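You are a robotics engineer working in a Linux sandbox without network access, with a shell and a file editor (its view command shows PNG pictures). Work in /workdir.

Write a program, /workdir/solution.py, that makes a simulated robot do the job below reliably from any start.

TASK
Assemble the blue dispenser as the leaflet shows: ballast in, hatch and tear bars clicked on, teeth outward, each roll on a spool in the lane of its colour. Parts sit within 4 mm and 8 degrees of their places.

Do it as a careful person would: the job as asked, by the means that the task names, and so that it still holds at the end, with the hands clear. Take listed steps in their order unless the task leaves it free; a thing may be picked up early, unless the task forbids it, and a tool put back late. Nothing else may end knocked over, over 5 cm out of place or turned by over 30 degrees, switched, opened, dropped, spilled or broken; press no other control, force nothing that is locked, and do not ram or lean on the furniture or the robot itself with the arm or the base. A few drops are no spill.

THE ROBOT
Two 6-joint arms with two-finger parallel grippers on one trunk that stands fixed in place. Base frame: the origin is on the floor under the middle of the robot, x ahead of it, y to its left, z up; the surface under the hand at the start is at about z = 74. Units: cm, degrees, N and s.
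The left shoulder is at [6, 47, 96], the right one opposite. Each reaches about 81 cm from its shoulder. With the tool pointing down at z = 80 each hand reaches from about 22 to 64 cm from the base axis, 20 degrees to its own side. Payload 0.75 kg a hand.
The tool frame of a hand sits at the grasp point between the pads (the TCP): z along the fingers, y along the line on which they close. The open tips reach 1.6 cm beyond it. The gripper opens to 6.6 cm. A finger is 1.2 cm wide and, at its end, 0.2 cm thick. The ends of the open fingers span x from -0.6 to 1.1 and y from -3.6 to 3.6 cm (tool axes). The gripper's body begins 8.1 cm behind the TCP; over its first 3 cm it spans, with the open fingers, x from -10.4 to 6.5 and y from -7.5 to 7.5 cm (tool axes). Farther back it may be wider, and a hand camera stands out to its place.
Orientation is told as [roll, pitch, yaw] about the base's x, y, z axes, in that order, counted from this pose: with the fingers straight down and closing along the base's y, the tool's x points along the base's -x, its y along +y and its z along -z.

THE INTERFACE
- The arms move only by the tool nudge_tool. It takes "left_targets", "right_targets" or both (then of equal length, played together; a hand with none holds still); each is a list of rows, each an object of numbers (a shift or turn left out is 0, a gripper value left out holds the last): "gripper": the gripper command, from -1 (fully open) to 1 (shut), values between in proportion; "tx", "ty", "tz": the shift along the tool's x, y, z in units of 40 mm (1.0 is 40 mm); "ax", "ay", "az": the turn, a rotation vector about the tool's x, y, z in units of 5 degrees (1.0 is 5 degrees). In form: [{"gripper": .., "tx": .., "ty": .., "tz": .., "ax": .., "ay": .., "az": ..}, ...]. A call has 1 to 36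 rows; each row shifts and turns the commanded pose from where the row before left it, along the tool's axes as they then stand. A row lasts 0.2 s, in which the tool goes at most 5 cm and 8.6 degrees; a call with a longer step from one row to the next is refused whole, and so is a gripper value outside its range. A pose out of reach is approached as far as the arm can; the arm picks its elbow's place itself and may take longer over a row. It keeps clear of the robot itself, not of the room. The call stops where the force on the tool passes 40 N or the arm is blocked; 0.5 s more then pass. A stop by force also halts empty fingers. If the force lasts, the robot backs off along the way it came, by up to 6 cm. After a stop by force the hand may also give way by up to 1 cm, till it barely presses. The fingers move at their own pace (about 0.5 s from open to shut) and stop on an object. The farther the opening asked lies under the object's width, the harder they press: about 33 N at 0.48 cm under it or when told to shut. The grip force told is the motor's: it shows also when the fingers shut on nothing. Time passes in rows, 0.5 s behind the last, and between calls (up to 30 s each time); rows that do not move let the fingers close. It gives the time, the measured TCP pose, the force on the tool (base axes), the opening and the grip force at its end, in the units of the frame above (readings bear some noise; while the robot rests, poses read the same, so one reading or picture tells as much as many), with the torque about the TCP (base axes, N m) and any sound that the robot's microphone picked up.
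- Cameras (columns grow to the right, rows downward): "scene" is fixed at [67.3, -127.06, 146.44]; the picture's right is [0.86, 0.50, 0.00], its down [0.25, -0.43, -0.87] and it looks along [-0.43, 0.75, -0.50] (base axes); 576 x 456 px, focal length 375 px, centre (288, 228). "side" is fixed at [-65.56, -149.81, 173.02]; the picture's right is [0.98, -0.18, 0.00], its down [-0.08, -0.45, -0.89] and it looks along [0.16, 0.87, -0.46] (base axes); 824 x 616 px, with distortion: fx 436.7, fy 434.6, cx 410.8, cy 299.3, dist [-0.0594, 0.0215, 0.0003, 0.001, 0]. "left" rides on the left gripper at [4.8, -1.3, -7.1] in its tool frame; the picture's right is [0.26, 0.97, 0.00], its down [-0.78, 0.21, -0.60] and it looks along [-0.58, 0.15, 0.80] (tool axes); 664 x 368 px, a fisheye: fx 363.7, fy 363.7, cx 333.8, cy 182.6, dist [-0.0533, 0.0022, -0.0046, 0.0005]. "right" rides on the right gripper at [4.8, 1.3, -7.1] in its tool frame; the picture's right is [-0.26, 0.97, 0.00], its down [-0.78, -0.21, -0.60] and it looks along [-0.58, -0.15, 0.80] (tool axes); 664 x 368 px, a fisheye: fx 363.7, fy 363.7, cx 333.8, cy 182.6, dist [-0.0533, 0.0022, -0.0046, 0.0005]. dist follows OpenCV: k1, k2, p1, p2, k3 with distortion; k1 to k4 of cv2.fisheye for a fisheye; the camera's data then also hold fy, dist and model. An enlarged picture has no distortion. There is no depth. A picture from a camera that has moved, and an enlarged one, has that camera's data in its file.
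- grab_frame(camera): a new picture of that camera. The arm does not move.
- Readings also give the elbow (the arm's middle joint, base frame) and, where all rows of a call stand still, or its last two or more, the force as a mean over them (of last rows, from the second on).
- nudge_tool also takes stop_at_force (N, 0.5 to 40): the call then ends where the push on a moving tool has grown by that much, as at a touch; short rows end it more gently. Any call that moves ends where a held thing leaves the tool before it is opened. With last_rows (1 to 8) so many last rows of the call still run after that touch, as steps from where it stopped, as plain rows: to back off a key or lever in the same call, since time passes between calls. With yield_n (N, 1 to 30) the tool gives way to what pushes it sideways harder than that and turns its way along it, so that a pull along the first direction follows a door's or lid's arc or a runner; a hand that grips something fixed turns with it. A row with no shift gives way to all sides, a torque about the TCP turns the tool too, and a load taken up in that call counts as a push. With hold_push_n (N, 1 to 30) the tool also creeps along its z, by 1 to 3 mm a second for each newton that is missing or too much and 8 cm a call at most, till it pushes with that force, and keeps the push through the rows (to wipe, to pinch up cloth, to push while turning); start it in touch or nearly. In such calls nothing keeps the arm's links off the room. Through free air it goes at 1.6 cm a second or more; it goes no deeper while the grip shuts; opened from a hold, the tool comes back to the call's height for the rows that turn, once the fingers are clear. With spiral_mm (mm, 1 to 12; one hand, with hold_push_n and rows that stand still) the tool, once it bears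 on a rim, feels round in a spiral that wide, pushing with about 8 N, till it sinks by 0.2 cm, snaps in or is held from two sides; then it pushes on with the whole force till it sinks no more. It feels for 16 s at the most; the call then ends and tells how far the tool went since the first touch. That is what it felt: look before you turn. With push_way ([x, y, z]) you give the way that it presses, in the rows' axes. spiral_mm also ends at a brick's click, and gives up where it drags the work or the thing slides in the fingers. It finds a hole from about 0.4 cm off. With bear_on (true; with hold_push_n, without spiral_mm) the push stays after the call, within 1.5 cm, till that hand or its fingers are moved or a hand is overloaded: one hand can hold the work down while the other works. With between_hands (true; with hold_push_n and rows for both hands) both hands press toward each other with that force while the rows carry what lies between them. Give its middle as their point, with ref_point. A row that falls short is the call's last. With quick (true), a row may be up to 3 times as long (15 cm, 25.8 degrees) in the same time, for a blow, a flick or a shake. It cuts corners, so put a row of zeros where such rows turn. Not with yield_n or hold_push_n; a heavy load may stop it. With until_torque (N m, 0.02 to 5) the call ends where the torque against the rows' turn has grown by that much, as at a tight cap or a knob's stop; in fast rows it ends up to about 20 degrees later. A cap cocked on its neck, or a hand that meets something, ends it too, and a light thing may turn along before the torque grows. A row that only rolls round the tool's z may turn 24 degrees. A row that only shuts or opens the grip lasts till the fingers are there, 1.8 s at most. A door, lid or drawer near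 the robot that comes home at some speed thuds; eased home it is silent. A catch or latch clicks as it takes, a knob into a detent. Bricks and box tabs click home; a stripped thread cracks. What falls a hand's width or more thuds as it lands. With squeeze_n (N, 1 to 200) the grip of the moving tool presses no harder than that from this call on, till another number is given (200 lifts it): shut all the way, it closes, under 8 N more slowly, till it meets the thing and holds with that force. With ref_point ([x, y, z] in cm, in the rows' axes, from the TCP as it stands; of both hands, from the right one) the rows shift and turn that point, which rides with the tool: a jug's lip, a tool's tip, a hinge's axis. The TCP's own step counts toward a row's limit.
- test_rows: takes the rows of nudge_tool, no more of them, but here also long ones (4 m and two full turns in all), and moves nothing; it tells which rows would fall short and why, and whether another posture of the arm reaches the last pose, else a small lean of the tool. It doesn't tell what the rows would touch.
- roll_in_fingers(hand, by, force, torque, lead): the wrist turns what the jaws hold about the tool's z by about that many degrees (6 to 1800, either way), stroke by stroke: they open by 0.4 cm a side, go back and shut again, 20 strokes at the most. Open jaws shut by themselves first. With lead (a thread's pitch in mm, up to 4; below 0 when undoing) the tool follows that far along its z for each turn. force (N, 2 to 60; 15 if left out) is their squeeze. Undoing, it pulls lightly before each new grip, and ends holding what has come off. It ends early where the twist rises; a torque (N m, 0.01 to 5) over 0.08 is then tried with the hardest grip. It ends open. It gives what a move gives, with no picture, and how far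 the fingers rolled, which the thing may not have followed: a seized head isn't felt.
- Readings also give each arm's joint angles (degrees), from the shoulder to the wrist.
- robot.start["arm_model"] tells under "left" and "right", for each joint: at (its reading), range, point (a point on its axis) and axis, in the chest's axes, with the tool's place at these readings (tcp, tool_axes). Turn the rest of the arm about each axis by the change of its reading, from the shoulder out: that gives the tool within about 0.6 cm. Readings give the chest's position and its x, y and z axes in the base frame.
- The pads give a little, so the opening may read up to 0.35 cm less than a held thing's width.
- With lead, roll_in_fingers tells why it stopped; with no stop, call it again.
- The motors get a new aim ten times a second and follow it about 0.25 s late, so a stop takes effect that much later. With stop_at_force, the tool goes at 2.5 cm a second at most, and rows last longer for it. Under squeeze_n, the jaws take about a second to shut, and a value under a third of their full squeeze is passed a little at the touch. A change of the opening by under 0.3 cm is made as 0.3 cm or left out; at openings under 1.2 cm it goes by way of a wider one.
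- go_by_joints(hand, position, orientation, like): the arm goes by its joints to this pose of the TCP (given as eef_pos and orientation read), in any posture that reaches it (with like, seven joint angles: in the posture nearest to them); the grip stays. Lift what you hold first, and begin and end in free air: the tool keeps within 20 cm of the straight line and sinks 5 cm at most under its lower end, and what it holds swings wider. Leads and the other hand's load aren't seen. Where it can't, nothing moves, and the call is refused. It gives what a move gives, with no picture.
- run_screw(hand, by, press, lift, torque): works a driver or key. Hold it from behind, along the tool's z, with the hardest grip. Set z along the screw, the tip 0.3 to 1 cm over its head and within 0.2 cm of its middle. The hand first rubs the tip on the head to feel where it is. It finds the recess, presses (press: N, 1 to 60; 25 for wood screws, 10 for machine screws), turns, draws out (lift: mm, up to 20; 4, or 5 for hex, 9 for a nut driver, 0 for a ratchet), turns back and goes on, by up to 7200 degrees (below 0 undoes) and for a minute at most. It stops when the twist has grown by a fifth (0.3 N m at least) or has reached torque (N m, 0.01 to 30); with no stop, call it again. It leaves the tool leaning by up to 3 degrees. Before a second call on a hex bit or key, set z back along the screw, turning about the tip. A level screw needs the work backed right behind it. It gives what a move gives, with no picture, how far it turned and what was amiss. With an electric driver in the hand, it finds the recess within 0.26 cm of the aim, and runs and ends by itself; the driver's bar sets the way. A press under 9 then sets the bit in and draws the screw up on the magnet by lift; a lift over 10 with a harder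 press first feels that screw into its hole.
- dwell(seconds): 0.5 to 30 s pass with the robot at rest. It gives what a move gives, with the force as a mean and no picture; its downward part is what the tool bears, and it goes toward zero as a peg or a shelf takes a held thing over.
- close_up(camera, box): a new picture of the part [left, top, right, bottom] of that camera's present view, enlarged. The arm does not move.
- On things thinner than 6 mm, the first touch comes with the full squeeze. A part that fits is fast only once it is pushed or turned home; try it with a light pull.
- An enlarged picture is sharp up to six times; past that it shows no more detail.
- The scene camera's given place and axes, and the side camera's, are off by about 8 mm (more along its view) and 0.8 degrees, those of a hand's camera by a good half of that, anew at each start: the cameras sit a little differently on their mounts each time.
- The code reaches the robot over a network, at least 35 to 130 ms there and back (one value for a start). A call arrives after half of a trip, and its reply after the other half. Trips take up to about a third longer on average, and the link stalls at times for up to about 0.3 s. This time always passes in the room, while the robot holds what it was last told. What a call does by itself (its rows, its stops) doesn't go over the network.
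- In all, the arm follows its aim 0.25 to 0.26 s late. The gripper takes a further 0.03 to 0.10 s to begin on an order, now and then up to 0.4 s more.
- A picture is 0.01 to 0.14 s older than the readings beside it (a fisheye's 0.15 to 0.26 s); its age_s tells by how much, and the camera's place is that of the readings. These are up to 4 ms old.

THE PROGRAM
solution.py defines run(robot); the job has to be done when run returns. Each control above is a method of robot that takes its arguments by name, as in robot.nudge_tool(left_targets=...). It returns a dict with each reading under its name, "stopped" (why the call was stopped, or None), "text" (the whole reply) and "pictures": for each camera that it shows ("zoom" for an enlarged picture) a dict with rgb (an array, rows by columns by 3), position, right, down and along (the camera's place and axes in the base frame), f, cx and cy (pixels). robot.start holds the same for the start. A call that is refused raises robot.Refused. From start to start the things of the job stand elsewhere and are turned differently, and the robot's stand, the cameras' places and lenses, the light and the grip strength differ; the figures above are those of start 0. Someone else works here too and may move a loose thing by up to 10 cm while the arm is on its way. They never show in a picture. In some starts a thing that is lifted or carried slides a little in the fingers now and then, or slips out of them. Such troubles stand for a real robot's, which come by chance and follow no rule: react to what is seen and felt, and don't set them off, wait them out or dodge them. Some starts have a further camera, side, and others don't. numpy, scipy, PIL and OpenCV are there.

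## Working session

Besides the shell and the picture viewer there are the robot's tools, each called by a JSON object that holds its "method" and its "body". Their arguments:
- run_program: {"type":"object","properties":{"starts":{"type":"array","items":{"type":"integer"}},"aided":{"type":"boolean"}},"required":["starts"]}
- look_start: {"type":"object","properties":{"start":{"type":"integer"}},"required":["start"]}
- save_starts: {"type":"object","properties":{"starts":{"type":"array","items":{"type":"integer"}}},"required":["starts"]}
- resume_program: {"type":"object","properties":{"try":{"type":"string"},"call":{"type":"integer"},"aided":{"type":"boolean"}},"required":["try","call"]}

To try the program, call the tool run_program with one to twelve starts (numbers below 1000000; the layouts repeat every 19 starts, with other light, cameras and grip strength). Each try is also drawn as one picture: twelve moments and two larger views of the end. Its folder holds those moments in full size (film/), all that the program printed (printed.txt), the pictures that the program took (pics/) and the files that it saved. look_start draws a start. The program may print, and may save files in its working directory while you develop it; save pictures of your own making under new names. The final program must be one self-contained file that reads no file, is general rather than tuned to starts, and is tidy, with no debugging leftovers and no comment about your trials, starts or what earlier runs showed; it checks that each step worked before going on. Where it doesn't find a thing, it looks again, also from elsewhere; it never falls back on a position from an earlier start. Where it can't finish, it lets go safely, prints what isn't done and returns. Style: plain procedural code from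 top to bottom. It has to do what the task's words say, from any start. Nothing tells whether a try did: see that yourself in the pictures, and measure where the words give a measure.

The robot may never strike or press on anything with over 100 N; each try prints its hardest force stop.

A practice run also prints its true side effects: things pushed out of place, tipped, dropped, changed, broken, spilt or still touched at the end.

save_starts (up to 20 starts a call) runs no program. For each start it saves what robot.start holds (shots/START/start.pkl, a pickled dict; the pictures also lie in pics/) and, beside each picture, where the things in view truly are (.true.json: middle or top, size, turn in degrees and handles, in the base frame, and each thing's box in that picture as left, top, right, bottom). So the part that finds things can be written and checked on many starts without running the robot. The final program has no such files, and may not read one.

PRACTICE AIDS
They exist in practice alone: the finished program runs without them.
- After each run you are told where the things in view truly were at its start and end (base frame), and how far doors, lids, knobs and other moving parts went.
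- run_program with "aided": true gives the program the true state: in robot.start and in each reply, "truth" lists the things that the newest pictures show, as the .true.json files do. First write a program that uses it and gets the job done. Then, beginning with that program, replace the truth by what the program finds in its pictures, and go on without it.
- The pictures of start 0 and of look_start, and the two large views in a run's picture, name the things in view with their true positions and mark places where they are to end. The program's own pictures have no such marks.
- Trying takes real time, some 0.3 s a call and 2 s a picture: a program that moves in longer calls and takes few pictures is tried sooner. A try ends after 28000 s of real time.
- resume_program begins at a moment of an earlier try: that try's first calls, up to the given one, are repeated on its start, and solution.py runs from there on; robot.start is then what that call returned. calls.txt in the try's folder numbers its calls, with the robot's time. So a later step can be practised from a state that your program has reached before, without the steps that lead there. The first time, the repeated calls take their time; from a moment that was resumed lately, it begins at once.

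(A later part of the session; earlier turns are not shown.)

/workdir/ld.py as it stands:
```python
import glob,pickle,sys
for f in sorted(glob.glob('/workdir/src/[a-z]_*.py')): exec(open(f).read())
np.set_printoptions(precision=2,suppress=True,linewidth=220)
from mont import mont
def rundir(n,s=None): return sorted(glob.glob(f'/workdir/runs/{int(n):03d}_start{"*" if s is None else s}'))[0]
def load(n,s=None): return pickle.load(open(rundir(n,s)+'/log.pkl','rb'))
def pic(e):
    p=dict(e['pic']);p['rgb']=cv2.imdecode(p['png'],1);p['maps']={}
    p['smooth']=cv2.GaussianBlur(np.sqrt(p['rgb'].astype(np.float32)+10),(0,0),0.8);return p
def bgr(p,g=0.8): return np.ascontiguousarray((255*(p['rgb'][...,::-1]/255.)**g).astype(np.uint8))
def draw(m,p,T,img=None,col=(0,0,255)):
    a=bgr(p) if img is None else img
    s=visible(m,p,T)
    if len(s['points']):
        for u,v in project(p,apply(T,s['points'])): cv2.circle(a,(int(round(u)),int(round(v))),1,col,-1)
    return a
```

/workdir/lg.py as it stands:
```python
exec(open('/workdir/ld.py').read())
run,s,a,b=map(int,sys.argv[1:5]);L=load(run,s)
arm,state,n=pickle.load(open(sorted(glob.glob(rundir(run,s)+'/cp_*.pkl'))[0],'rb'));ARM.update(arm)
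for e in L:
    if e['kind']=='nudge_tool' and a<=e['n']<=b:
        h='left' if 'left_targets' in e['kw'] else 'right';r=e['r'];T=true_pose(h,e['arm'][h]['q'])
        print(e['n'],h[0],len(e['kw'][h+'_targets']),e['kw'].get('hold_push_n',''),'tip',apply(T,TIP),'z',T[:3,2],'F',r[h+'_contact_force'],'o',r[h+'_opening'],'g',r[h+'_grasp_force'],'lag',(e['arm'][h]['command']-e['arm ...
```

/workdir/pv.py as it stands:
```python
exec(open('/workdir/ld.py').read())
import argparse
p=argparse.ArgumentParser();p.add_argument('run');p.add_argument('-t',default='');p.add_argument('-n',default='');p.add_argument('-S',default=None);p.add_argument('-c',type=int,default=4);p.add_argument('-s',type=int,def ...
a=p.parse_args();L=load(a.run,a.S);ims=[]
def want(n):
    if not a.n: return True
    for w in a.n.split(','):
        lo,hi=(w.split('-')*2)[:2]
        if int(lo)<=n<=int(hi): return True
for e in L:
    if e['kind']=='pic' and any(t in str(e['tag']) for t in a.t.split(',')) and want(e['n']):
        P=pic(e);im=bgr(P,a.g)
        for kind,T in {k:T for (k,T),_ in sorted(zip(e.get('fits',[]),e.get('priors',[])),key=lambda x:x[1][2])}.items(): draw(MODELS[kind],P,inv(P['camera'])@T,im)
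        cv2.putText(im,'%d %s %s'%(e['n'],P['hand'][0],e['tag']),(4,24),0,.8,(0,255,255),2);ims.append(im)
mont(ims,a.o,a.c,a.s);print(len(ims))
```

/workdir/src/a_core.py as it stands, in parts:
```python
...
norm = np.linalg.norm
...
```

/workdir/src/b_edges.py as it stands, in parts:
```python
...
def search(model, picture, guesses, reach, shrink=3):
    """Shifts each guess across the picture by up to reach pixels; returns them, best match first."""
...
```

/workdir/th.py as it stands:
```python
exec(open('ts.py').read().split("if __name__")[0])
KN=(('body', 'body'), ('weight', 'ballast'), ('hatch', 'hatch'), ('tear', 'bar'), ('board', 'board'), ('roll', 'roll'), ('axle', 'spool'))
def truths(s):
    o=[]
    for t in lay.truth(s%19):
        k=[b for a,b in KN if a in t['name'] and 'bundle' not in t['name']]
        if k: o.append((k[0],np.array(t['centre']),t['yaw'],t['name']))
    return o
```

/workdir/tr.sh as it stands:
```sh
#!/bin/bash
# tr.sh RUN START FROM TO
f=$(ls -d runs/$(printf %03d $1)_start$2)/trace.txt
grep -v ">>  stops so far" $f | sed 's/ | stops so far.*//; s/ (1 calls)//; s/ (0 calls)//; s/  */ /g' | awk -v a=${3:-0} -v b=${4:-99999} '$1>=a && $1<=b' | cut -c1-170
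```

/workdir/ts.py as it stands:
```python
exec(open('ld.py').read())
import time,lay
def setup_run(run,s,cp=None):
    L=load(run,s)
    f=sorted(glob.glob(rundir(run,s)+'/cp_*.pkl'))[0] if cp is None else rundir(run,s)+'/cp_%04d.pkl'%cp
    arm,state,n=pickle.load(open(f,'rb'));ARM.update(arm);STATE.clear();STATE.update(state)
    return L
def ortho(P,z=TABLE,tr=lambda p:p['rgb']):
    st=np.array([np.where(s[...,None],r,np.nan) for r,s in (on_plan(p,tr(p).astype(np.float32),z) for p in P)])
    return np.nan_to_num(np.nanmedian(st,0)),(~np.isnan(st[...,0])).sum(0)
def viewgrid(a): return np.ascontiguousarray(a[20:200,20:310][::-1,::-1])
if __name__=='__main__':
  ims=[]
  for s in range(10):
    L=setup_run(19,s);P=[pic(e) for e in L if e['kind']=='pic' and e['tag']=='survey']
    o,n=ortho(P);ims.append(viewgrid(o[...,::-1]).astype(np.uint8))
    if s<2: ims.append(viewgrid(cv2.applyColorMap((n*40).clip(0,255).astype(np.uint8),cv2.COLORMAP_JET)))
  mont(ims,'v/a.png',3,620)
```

```bash
cd /workdir && python3 lg.py 32 57 147 154 | cut -c1-150; python3 lg.py 32 45 530 533| cut -c1-150; python3 lg.py 32 45 669 674| cut -c1-150; ./tr.sh 32 53 390 471 | grep -v "settle\|CHECK\|fit " | cut -c1-110
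```

```text
147 r 3  tip [ 41.49 -15.28  76.37] z [-0.41  0.16 -0.9 ] F [-16.4, -10.4, 3.9] o 4.95 g 0.1 lag [-0.1  0.5 -0.6  0.3 -0.1 -0.4]
148 r 6  tip [ 41.58 -14.94  76.53] z [-0.4   0.17 -0.9 ] F [-14.2, -9.4, 3.9] o 4.95 g 0.1 lag [-0.3  0.6 -0.8  0.3 -0.5 -0.5]
149 r 6  tip [ 41.69 -15.04  76.63] z [-0.4   0.17 -0.9 ] F [-12.1, -8.0, 4.1] o 4.95 g 0.0 lag [-0.3  0.7 -0.8  0.2 -0.6 -0.5]
150 r 3  tip [ 41.69 -15.13  75.18] z [-0.41  0.17 -0.9 ] F [-13.5, -8.7, 4.9] o 4.95 g 0.0 lag [-0.2  0.7 -0.6  0.2 -0.8 -0.6]
151 r 2  tip [ 41.75 -15.06  74.52] z [-0.4   0.17 -0.9 ] F [-10.6, -8.7, 4.8] o 4.95 g 0.1 lag [ 0.1  0.8 -0.7  0.2 -0.6 -0.2]
152 r 5  tip [ 41.76 -15.03  74.51] z [-0.4   0.17 -0.9 ] F [-8.2, -5.9, 4.0] o 0.0 g 18.6 lag [ 0.1  0.7 -0.5  0.2 -0.6 -0.2]
153 r 5  tip [ 41.75 -15.01  74.51] z [-0.4   0.17 -0.9 ] F [-8.7, -6.5, 3.9] o 4.95 g 0.1 lag [ 0.   0.7 -0.5  0.2 -0.6 -0.2]
154 r 6  tip [ 41.32 -15.09  78.44] z [-0.41  0.17 -0.89] F [14.1, 11.4, -7.5] o 4.95 g 0.1 lag [-0.4 -1.7  0.   0.2 -0.1  0.1]
530 r 3  tip [ 58.62 -38.61  76.32] z [-0. -0. -1.] F [4.4, 1.0, 4.8] o 3.36 g 0.2 lag [-0.1  1.3 -0.6 -0.1  0.4  0.1]
531 r 2  tip [ 58.57 -38.7   75.74] z [-0.01 -0.   -1.  ] F [-1.5, 0.6, 4.5] o 3.36 g 0.1 lag [-0.   1.4 -0.8 -0.   0.4  0.2]
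532 r 5  tip [ 58.58 -38.72  75.72] z [-0.01 -0.   -1.  ] F [-6.5, -0.7, 3.3] o 1.37 g 30.2 lag [-0.   1.3 -0.6 -0.   0.2  0.3]
533 r 6  tip [ 58.57 -38.38  79.77] z [-0.01 -0.   -1.  ] F [7.0, 1.9, 0.4] o 0.0 g 20.3 lag [ 0.1 -1.3 -1.1 -0.1  0.5  0.2]
669 l 3  tip [57.03 38.53 76.54] z [ 0. -0. -1.] F [-14.2, 1.3, 3.6] o 3.43 g 0.1 lag [ 0.3  0.5 -0.1 -0.3 -0.3  0.1]
670 l 2  tip [56.78 38.73 75.92] z [ 0.    0.01 -1.  ] F [3.6, -1.4, 5.1] o 3.43 g 0.0 lag [ 0.3  0.7  0.4 -0.  -0.2 -0.1]
671 l 5  tip [56.7  38.75 75.85] z [-0.    0.01 -1.  ] F [3.6, -1.0, 5.2] o 1.49 g 29.7 lag [ 0.3  0.7  0.2 -0.  -0.1 -0.1]
672 l 6  tip [56.62 38.6  79.67] z [-0.01  0.   -1.  ] F [-0.8, -0.5, -8.6] o 1.46 g 29.8 lag [ 0.3 -2.  -0.4 -0.3  0.  -0. ]
674 l 29  tip [56.26 36.91 83.28] z [-0.  0. -1.] F [-13.7, 4.4, -1.2] o 0.0 g 22.8 lag [-25.3  -0.9   4.1  -0.6  -3.7 105.4]
 390 see_seat [ 0.02 -0.14 0.07] ang 0.3
 390 ===== fit_roll real 1813 clock 838.2
 390 stand_spool spool
 390 plan (0.81 (0.41 left w1.6/t0 0) place 96)
 390 take spool (0.41 left w1.6/t0 0)
 397 seize 1.47 (4 calls)
 399 plan (-7.59 (0 left w1.6/t0 None) place 94)
 399 peek spool board [ 0. 10. 2.7] 1.30
 403 peek [-0.02 0.04 3.37] ang 0.1 (4 calls)
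 410 dip 0.47: [0.1 0.01 0.45] ang 0.1
 411 press 3/9 [ 0.04 0.06 -0.01] ang 0.1 F [2.5, -0.9, 8.5]
 412 press 1/8 [ 0.05 0.06 -0. ] ang 0.1 F [1.7, -1.9, 5.0]
 412 let_go spool 1.40
 415 slip_on roll
 415 plan (0.81 (0.41 left w1.5/t0 0) place 0)
 415 take roll (0.41 left w1.5/t0 0)
 421 seize 1.45 (4 calls)
 423 plan (-7.59 (0 left w1.5/t1 None) place 35)
 423 peek roll spool [0. 0. 0.] 3.50
 427 peek [ 0.22 -0.01 6.37] ang 8.8 (4 calls)
 427 over_spool roll [38.2 6.3 76.6]
 433 dip 2.35: [0.1 0.13 2.58] ang 0.5
 434 dip 1.61: [0.01 0.08 1.3 ] ang 0.3
 438 plan (-7.59 (0 left w1.5/t12 None) place 3)
 438 peek roll spool [0. 0. 0.] 3.50
 442 peek [-0.21 0.1 5.59] ang 0.4 (4 calls)
 442 over_spool roll [38.3 6.3 76.7]
 453 dip 2.35: [0.1 0.12 2.67] ang 0.1
 454 dip 1.58: [0.2 0.16 1.66] ang 0.1
 458 plan (-7.59 (0 left w1.5/t10 None) place 2)
 458 peek roll spool [0. 0. 0.] 3.50
 462 peek [0.1 0.06 5.56] ang 0.6 (4 calls)
 462 over_spool roll [38.4 6.8 76.6]
 466 dip 2.35: [0.06 0.18 2.62] ang 0.4
 467 dip 1.68: [0.13 0.21 1.77] ang 0.9
 471 !! slip_on the roll does not go over the spool
 471 recover
 471 set_aside roll
```

```bash
cd /workdir && ./tr.sh 32 53 423 471 | grep "fit " | cut -c1-110; python3 pv.py 32 -S 53 -n 423-471 -c 5 -s 390
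```

```text
 423 fit pinched roll q=0.96 [-0.09 0.05 -0.01 0.98 -0.67 0.3 ]
 425 fit spool q=0.78 [ 0.02 -0.06 -0.08 -0.25 0.04 -1.44]
 427 fit pinched roll q=0.98 [-0.09 0.04 0. 5.13 -7. 2.38]
 435 fit roll q=0.96 [-0.01 0.07 -0.1 2.17 -6.58 -0.34]
 435 fit roll q=0.96 [-0.02 0.08 -0.11 8.06 -6.49 -0.53]
 435 fit roll q=0.96 [-0.04 0.1 -0.11 13.96 -6.42 -0.71]
 438 fit pinched roll q=0.97 [-0.08 0.04 0.04 3.43 -4.55 1.3 ]
 440 fit spool q=0.81 [ 0.12 0.02 -0.04 -0.12 -0.11 -1.61]
 442 fit pinched roll q=0.94 [ 0. 0.05 -0.01 3.09 0.14 1.19]
 455 fit roll q=0.82 [-0.05 -0.02 -0.08 -7.72 0.97 -0.7 ]
 455 fit roll q=0.82 [-0.05 -0.01 -0.09 -1.78 1.09 -0.68]
 455 fit roll q=0.82 [-0.05 -0. -0.09 4.16 1.13 -0.65]
 458 fit pinched roll q=1.00 [-0.07 0.06 -0.15 1.95 2.22 1.77]
 460 fit spool q=0.82 [ 0.07 0.48 -0.06 -0.22 -0.08 0.46]
 462 fit pinched roll q=0.99 [-0.01 0.06 0.01 1.87 -0.06 1.84]
 468 fit roll q=0.80 [-0.04 -0.02 -0.04 -7.25 -1.5 -0.5 ]
 468 fit roll q=0.79 [-0.04 -0.02 -0.04 -1.19 -1.61 -0.57]
 468 fit roll q=0.79 [-0.04 -0.01 -0.05 4.77 -1.58 -0.62]
 471 fit pinched roll q=0.99 [ 0.08 0.06 -0.24 2.58 0.79 1.8 ]
13
```

View /workdir/v/a.png

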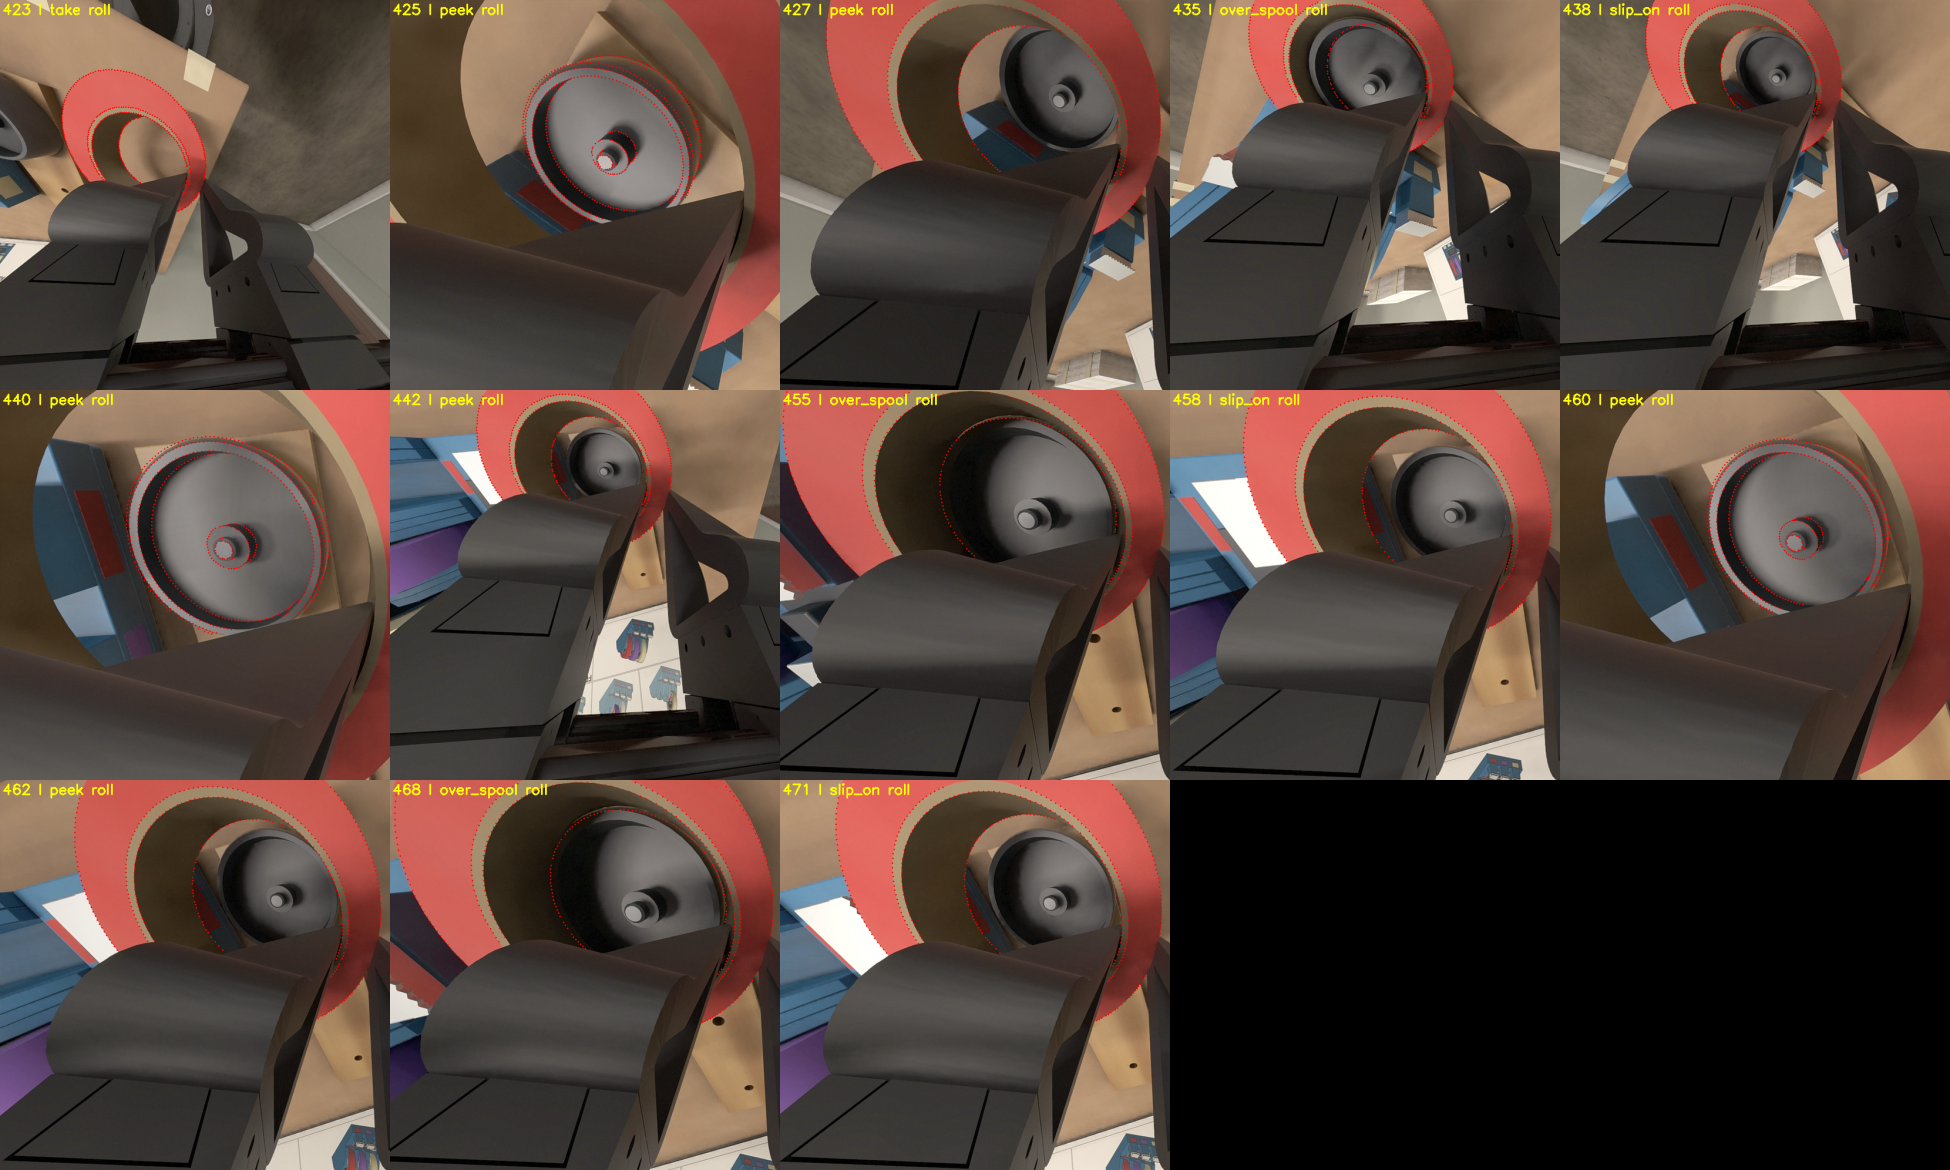

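```bash
cd /workdir && sort -n o1.txt o2.txt | tail -12; ./tr.sh 32 53 520 801 | grep -v "settle\|CHECK\|fit \|wiggle\|seize" | cut -c1-105 | head -90
```

```text
49 26 714 spool none; near truth
50 26 718 roll ADD TRUE 433 [0.97, 0.8] tip 7/7 z 76.1 next [(-24, 17)] 25s
51 26 722 spool ADD TRUE 150 [0.68, 0.66] tip 5/173 z 78.1 next [(86, 17)] 33s
52 27 137 hatch ADD TRUE 102 [1.0, 0.91] tip 0/0 z 74.0 next [(74, 136)] 31s
53 28 111 ballast none; near truth
54 28 113 ballast none; near truth
55 28 117 ballast none; near truth
56 28 155 ballast ADD TRUE 189 [0.98, 0.91] tip 0/0 z 74.0 next [(64, 96)] 32s
57 29 250 bar ADD TRUE 104 [0.78, 0.97] tip 0/0 z 74.0 next [(51, 58)] 20s
58 29 352 roll ADD TRUE 486 [0.99, 0.98] tip 5/0 z 76.9 next [] 45s
59 29 356 spool ADD TRUE 346 [0.87, 0.74] tip 5/5 z 77.3 next [(136, 11)] 55s
60 31 272 spool ADD TRUE 633 [0.83, 0.78] tip 0/0 z 76.6 next [] 67s
 523 plan (-7.59 (0 left w1.5/t0 None) place 32)
 523 peek roll spool [0. 0. 0.] 3.50
 527 peek [-0.1 0.19 5.7 ] ang 0.2 (4 calls)
 527 over_spool roll [38.2 7.1 76.6]
 539 dip 2.35: [-0.01 -0.15 2.43] ang 0.4
 540 dip 1.88: [ 0.04 -0.03 1.83] ang 0.2
 541 let_go roll 1.20
 544 push_home roll spool .
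 544 plan (14.87 (0.41 left w1.9/t0 15) pass ([40.4 -3.4 93.7] [0. 0. 0.] w3.0/t90))
 544 take reel (0.41 left w1.9/t0 15)
 554 plan (14.61 (0 left w1.9/t1 None) pass ([38.9 3.1 91.7] [0. 0. 0.] w3.0/t90))
 554 pass_over reel [38.9 3.1 91.7] [0. 0. 0.] w3.0/t90
 568 plan (-7.59 (0 right w3.0/t89 None) place 63)
 568 line_up reel body [5.6 3.8 6.9] 8.20
 570 see_seat [-0.23 -0. 10.38] ang 0.8
 575 see_seat [0.04 0.06 8.3 ] ang 0.2
 575 enter_lane reel [ 36. -13.4 81.1]
 576 dip 6.80: [0.03 0.03 6.7 ] ang 0.3
 577 press 2/28 [0.06 0.06 4.67] ang 0.4 F [1.8, 2.7, 4.0]
 584 dip 6.80: [-0.19 -0.31 7.21] ang 0.5
 585 press 2/29 [-0.16 -0.31 7.2 ] ang 0.5 F [1.0, 1.0, 4.0]
 589 dip 6.80: [ 0.32 -0. 6.93] ang 0.1
 590 press 2/28 [ 0.23 -0.03 5.21] ang 0.2 F [3.1, 2.5, 3.9]
 595 dip 6.80: [-0.57 -0.15 7.3 ] ang 0.2
 596 press 2/29 [-0.5 0.01 7.29] ang 0.0 F [-0.3, 0.8, 6.9]
 600 dip 6.80: [ 0.44 -0.16 7.34] ang 0.1
 601 press 2/30 [ 0.45 -0.14 7.34] ang 0.1 F [0.5, 0.0, 4.5]
 603 plan (-7.59 (0 right w3.0/t90 None) place 63)
 603 line_up reel body [5.6 3.8 6.9] 8.20
 605 see_seat [-0.12 -0.23 10.13] ang 0.2
 608 see_seat [-0.06 -0.03 8.19] ang 0.3
 608 enter_lane reel [ 35.9 -13.4 81.1]
 609 dip 6.80: [-0.14 -0.14 6.8 ] ang 0.3
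 610 press 2/28 [-0.18 -0.2 4.85] ang 0.4 F [1.2, 2.2, 3.9]
 616 dip 6.80: [-0.27 0. 7.51] ang 0.3
 617 press 2/30 [-0.22 0.06 7.5 ] ang 0.2 F [-0.8, 0.1, 6.0]
 624 dip 6.80: [ 0.3 -0.05 6.96] ang 0.1
 625 press 2/28 [ 0.21 -0.01 5.73] ang 0.3 F [2.3, 0.5, 6.8]
 630 dip 6.80: [-0.56 -0.11 7.47] ang 0.0
 631 press 2/30 [-0.52 0.01 7.49] ang 0.2 F [-0.6, 1.2, 6.6]
 638 dip 6.80: [ 0.25 -0.23 7.5 ] ang 0.4
 639 press 2/30 [ 0.43 -0.06 7.51] ang 0.1 F [1.2, 0.8, 5.6]
 641 plan (-7.59 (0 right w3.0/t90 None) place 63)
 641 line_up reel body [5.6 3.8 6.9] 8.20
 643 see_seat [-0.14 -0.31 10.03] ang 0.2
 651 see_seat [-0.01 -0.11 8.12] ang 0.7
 657 see_seat [-0.11 0.17 8.24] ang 1.0
 662 see_seat [-0.04 -0.01 8.31] ang 0.1
 662 enter_lane reel [ 35.9 -13.4 81. ]
 663 dip 6.80: [-0.14 -0.03 6.75] ang 0.2
 664 press 2/28 [-0.15 -0.02 4.85] ang 0.2 F [3.0, 1.9, 3.8]
 671 dip 6.80: [-0.29 -0.04 7.53] ang 0.1
 672 press 2/30 [-0.2 0.03 5.18] ang 0.2 F [1.8, 2.9, 3.6]
 678 dip 6.80: [ 0.2 -0.06 6.75] ang 0.1
 679 press 2/28 [ 0.15 -0.1 5.8 ] ang 0.2 F [1.1, -0.7, 2.8]
 684 dip 6.80: [-0.56 -0.12 7.54] ang 0.4
 685 press 2/30 [-0.5 -0.02 7.53] ang 0.4 F [-4.0, -3.5, 5.6]
 689 dip 6.80: [ 0.38 -0.24 7.57] ang 0.3
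 690 press 2/30 [ 0.55 -0.02 7.58] ang 0.2 F [0.8, -1.1, 5.4]
 692 recover
 692 take_survey .
 716 take_stock body[42,-10] reel[47,-14] reel[42,-14] board[48,6] hatch[42,-5] ballast[42,-5] bar[37,-0]
 716 plan (-7.59 (0 right w3.0/t90 None) place 63)
 716 line_up reel body [5.6 3.8 6.9] 8.20
 719 see_seat [0.09 0.17 9.22] ang 0.5
 725 see_seat [-0.01 -0.02 8.17] ang 0.1
 725 enter_lane reel [ 35.9 -13.4 81.1]
 726 dip 6.80: [ 0.05 -0.01 6.81] ang 0.1
 727 press 2/28 [ 0.08 -0.02 4.85] ang 0.3 F [2.6, 1.6, 3.7]
 733 dip 6.80: [-0.35 -0.15 7.5 ] ang 0.3
 734 press 2/30 [-0.26 0. 5.45] ang 0.3 F [2.1, 1.8, 4.8]
 739 dip 6.80: [ 0.22 -0.04 6.94] ang 0.2
 740 press 2/28 [ 0.2 -0.08 5.07] ang 0.2 F [2.8, 2.1, 4.0]
 745 dip 6.80: [-0.49 -0.22 7.84] ang 0.2
 746 press 2/31 [-0.4 -0.07 7.84] ang 0.4 F [-3.4, -3.4, 3.6]
 751 dip 6.80: [ 0.24 -0.27 7.78] ang 0.6
 752 press 2/31 [0.48 0. 7.75] ang 0.4 F [-2.9, -3.2, 5.6]
 754 plan (-7.59 (0 right w3.0/t89 None) place 63)
 754 line_up reel body [5.6 3.8 6.9] 8.20
 756 see_seat [-0.15 -0.2 10.11] ang 0.2
 762 see_seat [-0.05 0.09 8.12] ang 0.1
 772 see_seat [-0.05 -0.02 8.16] ang 0.1
 772 enter_lane reel [ 36. -13.4 81.1]
 773 dip 6.80: [-0.02 0.01 6.79] ang 0.1
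 774 press 2/28 [-0.01 0.02 4.7 ] ang 0.0 F [1.9, 1.9, 4.0]
 779 dip 6.80: [-0.29 -0.28 7.49] ang 0.3
 780 press 2/30 [-0.17 -0.11 4.99] ang 0.3 F [2.0, 2.1, 4.9]
 786 dip 6.80: [0.31 0.05 6.77] ang 0.1
 787 press 2/28 [ 0.24 -0.02 4.6 ] ang 0.2 F [2.6, 2.3, 4.4]
 788 press 1/8 [0.25 0. 4.42] ang 0.2 F [2.7, 1.2, 3.9]
```

```bash
cd /workdir && ./tr.sh 32 74 352 440 | grep -v "settle\|CHECK\|wiggle\|seize" | cut -c1-125 | head -70; python3 pv.py 32 -S 74 -n 360,394-432 -t peek,over,push,slip,take\ r -c 5 -s 390
```

```text
 358 fit pinched roll q=0.64 [-0.05 0.02 -0.01 -1.41 0.62 0.19]
 358 fit pinched roll q=0.65 [-0.06 0.02 -0.02 -1.39 0.6 0.09]
 358 fit pinched roll q=0.65 [ -0.07 0.01 -0.03 -1.5 -18.75 -0.08]
 358 fit pinched roll q=0.64 [-0.07 0.02 -0.01 -1.43 20.51 -0.19]
 358 plan (-7.59 (0 left w1.5/t2 None) place 20)
 358 peek roll spool [0. 0. 0.] 3.50
 360 fit spool q=0.10 [-0. -0.06 -0. -0. -0.05 -0. ]
 360 fit spool q=0.10 [ 0. -0.07 0. 0. -0.06 -0. ]
 360 fit spool q=0.04 [-0.08 -0.08 0.13 0.01 -0.01 -0. ]
 360 fit spool q=0.12 [-0.54 -0.34 -0.01 -0.02 0.01 0. ]
 360 fit spool q=0.08 [-0.04 -0.09 0.05 0. 0.02 0. ]
 360 fit spool q=0.09 [ 0.07 -0.69 -0.03 0.02 -0.01 -0. ]
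 360 fit spool q=0.09 [-0. -0.1 -0. 0. -0. -0. ]
 360 fit spool q=0.11 [-0.05 -0.21 0.24 0.11 -0.09 -0. ]
 360 !! peek the spool is not where it was
 360 !! peek the spool is not where it was
 360 !! slip_on the spool is not where it was
 360 recover
 360 set_aside roll
 362 press 3/30 [-10.15 15.36 7.2 ] ang 2.3 F [4.9, -2.8, 4.6]
 363 press 3/20 [-10.19 15.24 5.52] ang 2.1 F [4.3, -2.8, 4.5]
 364 press 1/6 [-10.19 15.24 5.48] ang 2.1 F [5.6, -2.2, 4.1]
 364 let_go roll 2.00
 366 take_survey .
 398 inspect roll .
 403 inspect roll [50.74 5. ] -> [('roll', array([ 50.6, 4.9, 75.5, -0. , -0. , -165.6]), np.False_)] (5 calls)
 403 inspect spool .
 407 inspect spool [36.06 10.67] -> [('spool', array([ 36. , 10.5, 77.6, 8.2, 22.5, 172.5]), np.True_)] (4 calls)
 407 inspect spool .
 411 inspect spool [33.03 5.39] -> [('spool', array([ 33. , 4.3, 76.1, -11.6, -7.1, -107.7]), np.True_)] (4 calls)
 411 take_stock body[45,-8] roll[43,30] roll[62,27] spool[45,14] board[45,14] hatch[50,-11] ballast[50,-11] bar[54,-12] bar[5
 411 slip_on roll
 411 plan (1.21 (0.65 left w1.5/t14 16) place 33)
 411 take roll (0.65 left w1.5/t14 16)
 413 fit roll q=0.94 [ 0.1 0.02 -0.02 0.05 0.09 0.15]
 423 fit pinched roll q=0.98 [-0.08 0.04 0.02 0.57 -0.55 -0.31]
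 423 plan (-7.59 (0 left w1.5/t13 None) place 33)
 423 peek roll spool [0. 0. 0.] 3.50
 425 fit spool q=0.85 [-0.38 0.22 -0.08 0.01 -0.01 0.04]
 427 fit pinched roll q=1.00 [-0.01 0.04 0.01 0.53 -0.03 -0.27]
 427 peek [-0.02 -0.2 5.67] ang 0.3 (4 calls)
 427 over_spool roll [44.5 14.2 76.6]
 435 dip 2.35: [ 0.03 -0.07 2.49] ang 0.2
 436 dip 1.81: [ 0.03 -0.06 1.76] ang 0.1
 437 fit roll q=0.87 [ 0.05 0.04 -0.12 0.64 -1.27 0.63]
 437 fit roll q=0.87 [ 0.05 0.05 -0.11 6.63 -1.29 0.6 ]
 437 fit roll q=0.87 [ 0.04 0.06 -0.11 12.62 -1.32 0.57]
 437 let_go roll 1.20
 440 push_home roll spool .
 440 fit roll q=0.86 [ 0. 0.11 -0.06 0.07 -0.06 0. ]
 440 fit roll q=0.86 [-0. 0.12 -0.76 0.08 -0.08 0. ]
 440 fit roll q=0.82 [-0.06 0.2 -1.28 0.15 -0.12 4.49]
 440 fit roll q=0.35 [-0.59 0.08 -0.59 -2.91 7.29 0.01]
 440 fit roll q=0.27 [-0.09 -0.01 -0.11 -0.96 -2.21 -0.01]
 440 fit roll q=0.86 [ 0. 0.12 -1.86 0.06 -0.08 0. ]
 440 fit spool q=0.89 [ 0.05 0.17 -0.07 0.08 0.01 -0. ]
 440 plan (15.02 (0.41 left w1.9/t0 3) pass ([37.3 1. 93.6] [0. 0. 0.] w3.0/t90))
 440 take reel (0.41 left w1.9/t0 3)
5
```

View /workdir/v/a.png

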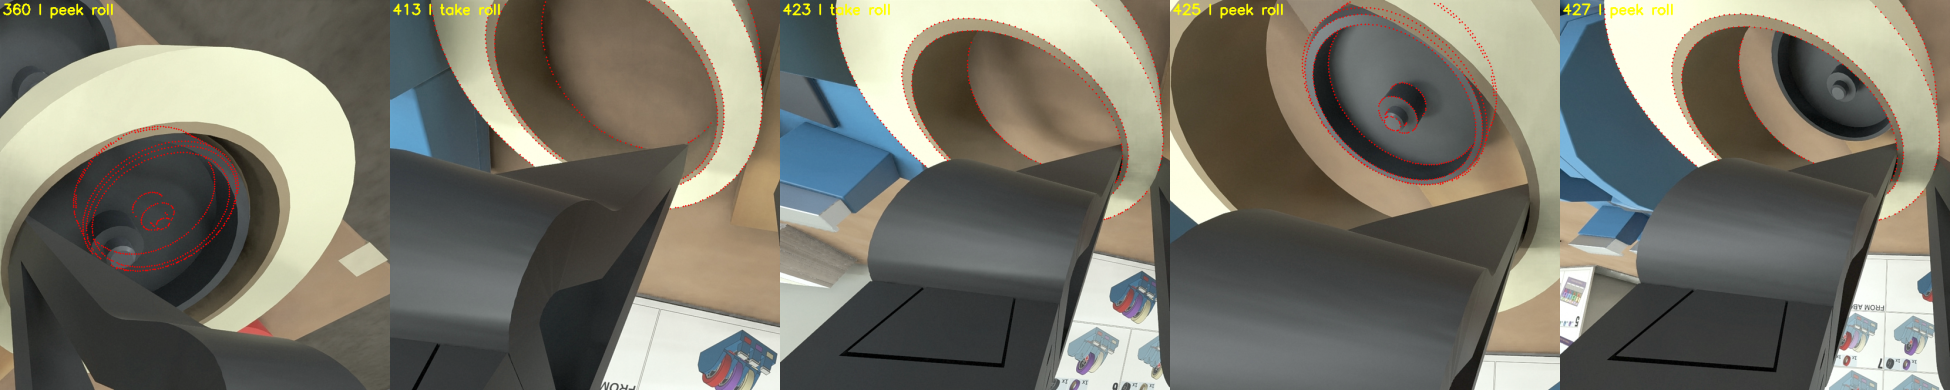

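```bash
cd /workdir && ./tr.sh 32 74 296 357 | grep -v "settle\|CHECK\|wiggle" | cut -c1-125 | tail -62; python3 pv.py 32 -S 74 -n 300-358 -t peek,over,push,slip,take\ r -c 5 -s 390
```

```text
 296 fit pinched roll q=0.99 [-0.14 0.03 -0.06 -0.12 -0.2 0.95]
 296 plan (-6.63 (0 right w1.5/t26 None) place 21)
 296 peek roll spool [0. 0. 0.] 3.50
 299 fit spool q=0.65 [-0.07 -0.02 -0.1 0.09 0.08 -3.14]
 301 fit pinched roll q=0.98 [ 0.03 0.04 -0.03 -0.23 0.15 0.48]
 301 peek [0.08 0.11 5.26] ang 0.7 (5 calls)
 301 over_spool roll [34.8 13.8 76.6]
 309 dip 2.35: [ 0.17 -0.02 2.04] ang 0.2
 310 dip 1.78: [ 0.13 -0.04 1.86] ang 0.2
 311 fit roll q=0.91 [-0.01 0.06 0.05 1.75 0.54 -0.21]
 311 fit roll q=0.90 [-0.01 0.05 0.05 7.72 0.56 -0.2 ]
 311 fit roll q=0.91 [-0.01 0.04 0.05 13.69 0.57 -0.18]
 311 let_go roll 1.20
 314 push_home roll spool .
 314 fit roll q=0.93 [ -0.08 0.02 0.66 -11.55 0.89 0. ]
 314 fit roll q=0.92 [ -0.08 0.01 -0.04 -11.56 0.9 0. ]
 314 fit roll q=0.93 [ -0.07 -0. -0.7 -11.58 0.66 -2.32]
 314 fit roll q=0.45 [-0.08 0.43 -0.58 1.27 2.67 0.87]
 314 fit roll q=0.16 [-0.07 0.02 0.1 -0.28 0.28 0. ]
 314 fit roll q=0.93 [ -0.08 0.01 -1.14 -11.58 0.9 -0.04]
 314 fit spool q=0.78 [-0.08 -0.15 -0.09 -0.01 -0.03 -2.69]
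 314 !! push_home the roll does not slide down its spool
 314 !! slip_on the roll does not slide down its spool
 314 recover
 314 take_survey .
 348 take_stock body[45,-8] roll[43,30] roll[35,14] roll[62,27] spool[45,14] spool[35,14] board[45,14] hatch[50,-11] ballast[
 348 slip_on roll
 348 plan (0.83 (0.43 left w1.5/t0 18) place 3)
 348 take roll (0.43 left w1.5/t0 18)
 351 fit roll q=0.96 [-0.1 0.15 0.14 0.35 -0.11 0.02]
 356 seize 1.53 (5 calls)
5
```

View /workdir/v/a.png

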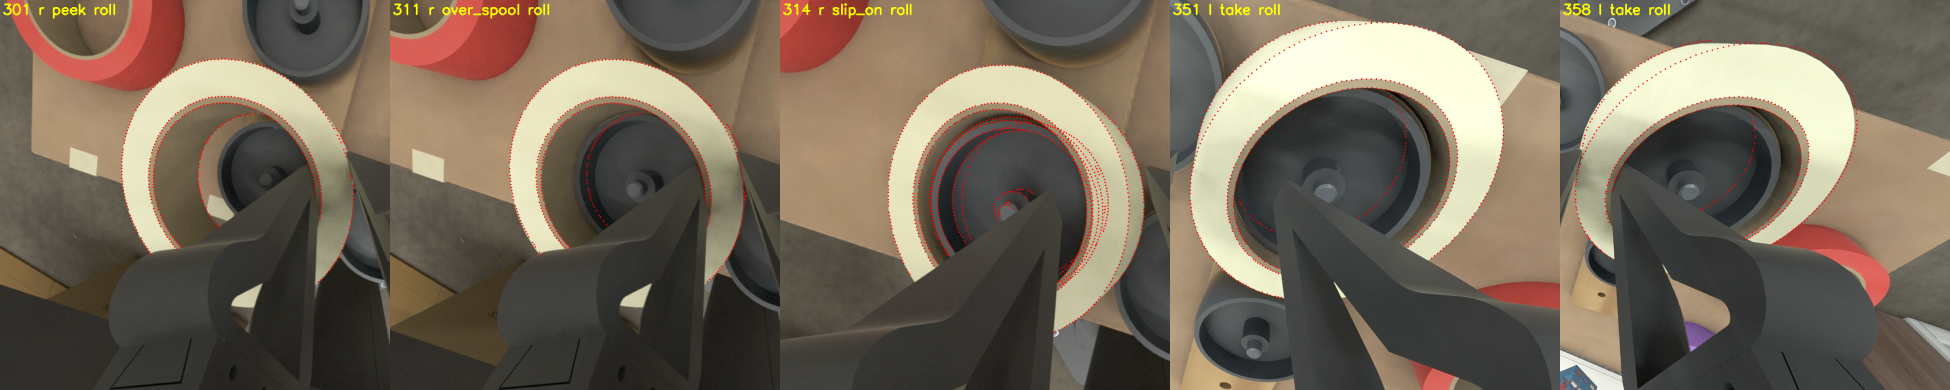

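```bash
cd /workdir && cat > ph.py <<'E'
exec(open('th.py').read())
for run in sys.argv[1:]:
  for d in sorted(glob.glob(f'runs/{int(run):03d}_start*')):
    s=int(d.split('start')[1].split('_')[0])
    try: T=open(d+'/trace.txt').read().split('\n')
    except: continue
    import re
    i=0
    while i<len(T):
        if re.search(r'\d+ push_home',T[i]):
            out=[];j=i+1;fits=[]
            while j<len(T) and not re.search('plan|recover|=====',T[j]):
                m=re.search(r'fit roll +q=([\d.]+) \[(.*)\]',T[j])
                if m:
                    v=np.array(m.group(2).split(),float);fits.append((float(m.group(1)),v))
                    if len(fits)==6:
                        k=int(np.argmax([f[0] for f in fits]));v=fits[k][1];out.append('h%.2f/t%.0f'%(v[2]+(0,.7,1.4,2.1,2.8,1.8)[k],norm(v[3:5])));fits=[]
                if 'poke' in T[j]: out.append('poke')
                if '!! push_home' in T[j]: out.append('FAIL')
                j+=1
            if len(out)>1: print(d[5:],T[i].split()[0],*out)
            i=j
        else: i+=1
E
python3 ph.py 22 23 24 25 26 27 28 29 31 32; grep -c "push_home roll" runs/03[12]*/trace.txt | cut -d: -f2 | paste -sd+ | bc; sort -n o1.txt o2.txt | tail -9
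```

```text
025_start11 520 poke h1.78/t0
025_start18 481 poke h1.77/t0
025_start7 514 poke h1.83/t13 FAIL
027_start21 442 h1.68/t13 FAIL
027_start22 342 h1.77/t14 FAIL
027_start22 522 h1.76/t11 FAIL
032_start74 314 h0.66/t12 FAIL
52 27 137 hatch ADD TRUE 102 [1.0, 0.91] tip 0/0 z 74.0 next [(74, 136)] 31s
53 28 111 ballast none; near truth
54 28 113 ballast none; near truth
55 28 117 ballast none; near truth
56 28 155 ballast ADD TRUE 189 [0.98, 0.91] tip 0/0 z 74.0 next [(64, 96)] 32s
57 29 250 bar ADD TRUE 104 [0.78, 0.97] tip 0/0 z 74.0 next [(51, 58)] 20s
58 29 352 roll ADD TRUE 486 [0.99, 0.98] tip 5/0 z 76.9 next [] 45s
59 29 356 spool ADD TRUE 346 [0.87, 0.74] tip 5/5 z 77.3 next [(136, 11)] 55s
60 31 272 spool ADD TRUE 633 [0.83, 0.78] tip 0/0 z 76.6 next [] 67sbash: bc: command not found
```

```bash
cd /workdir && cat > t8.py <<'E'
exec(open('th.py').read())
L=load(32,51)
for e in L:
    if e['kind']=='pic' and e['n']>410:
        for t in e['truth']:
            if 'purple' in t['name'] and (e['n']<445 or e['n']>515): print(e['n'],e['tag'],{k:v for k,v in t.items() if k not in('name','box','boxes','size')})
E
python3 t8.py | cut -c1-250; ./tr.sh 32 51 425 439 | cut -c1-120;  python3 pv.py 32 -S 51 -n 439,523,522,521,520 -c 2 -s 700
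```

```text
439 confirm  {'centre': [48.1, 3.0, 81.1], 'yaw': -133.0, 'tilt': 93, 'foot_top_z': [75.2, 86.9]}
442 take roll {'centre': [48.1, 3.0, 81.1], 'yaw': -133.0, 'tilt': 93, 'foot_top_z': [75.2, 86.9]}
522 confirm  {'centre': [48.1, 3.0, 81.0], 'yaw': -109.0, 'tilt': 91, 'foot_top_z': [75.2, 86.8]}
 425 dip 6.80: [-0.26 0.01 7.13] ang 0.2
 426 press 2/29 [-0.21 0.1 3.4 ] ang 0.2 F [3.6, 2.7, 3.9]
 427 press 1/8 [-0.23 0.07 2.97] ang 0.2 F [3.5, 2.2, 3.9]
 433 settle 0.03 (4 calls)
 434 dip 2.20: [-0.23 -0.01 2.17] ang 0.1
 435 press 4/14 [-0.24 0.22 0.69] ang 0.1 F [5.6, 3.1, 3.5]
 436 press 1/8 [-0.24 0.21 0.68] ang 0.1 F [5.4, 3.0, 3.1]
 436 let_go reel 1.00
 438 confirm right reel body [0. 3.8 6.9] 0.40
 439 fit body q=0.59 [ 0.01 0.08 0.07 -0.02 -0.02 0.12]
 439 fit body q=0.59 [ 0.01 0.07 0.08 -0.03 -0.01 0.12]
 439 see_seat [-0.21 0.16 0.56] ang 0.2
 439 fit reel q=0.99 [-0.18 -0.02 0.01 -0.51 -2.43 -0.27]
 439 fit reel q=0.98 [-0.01 -0.22 -0.55 -0.52 -2.47 -0.05]
 439 CHECKPOINT
 439 ===== fit_roll real 2121 clock 957.1
 439 slip_on roll
 439 plan (1.72 (0.56 left w1.5/t14 17) place 2)
 439 take roll (0.56 left w1.5/t14 17)
2
```

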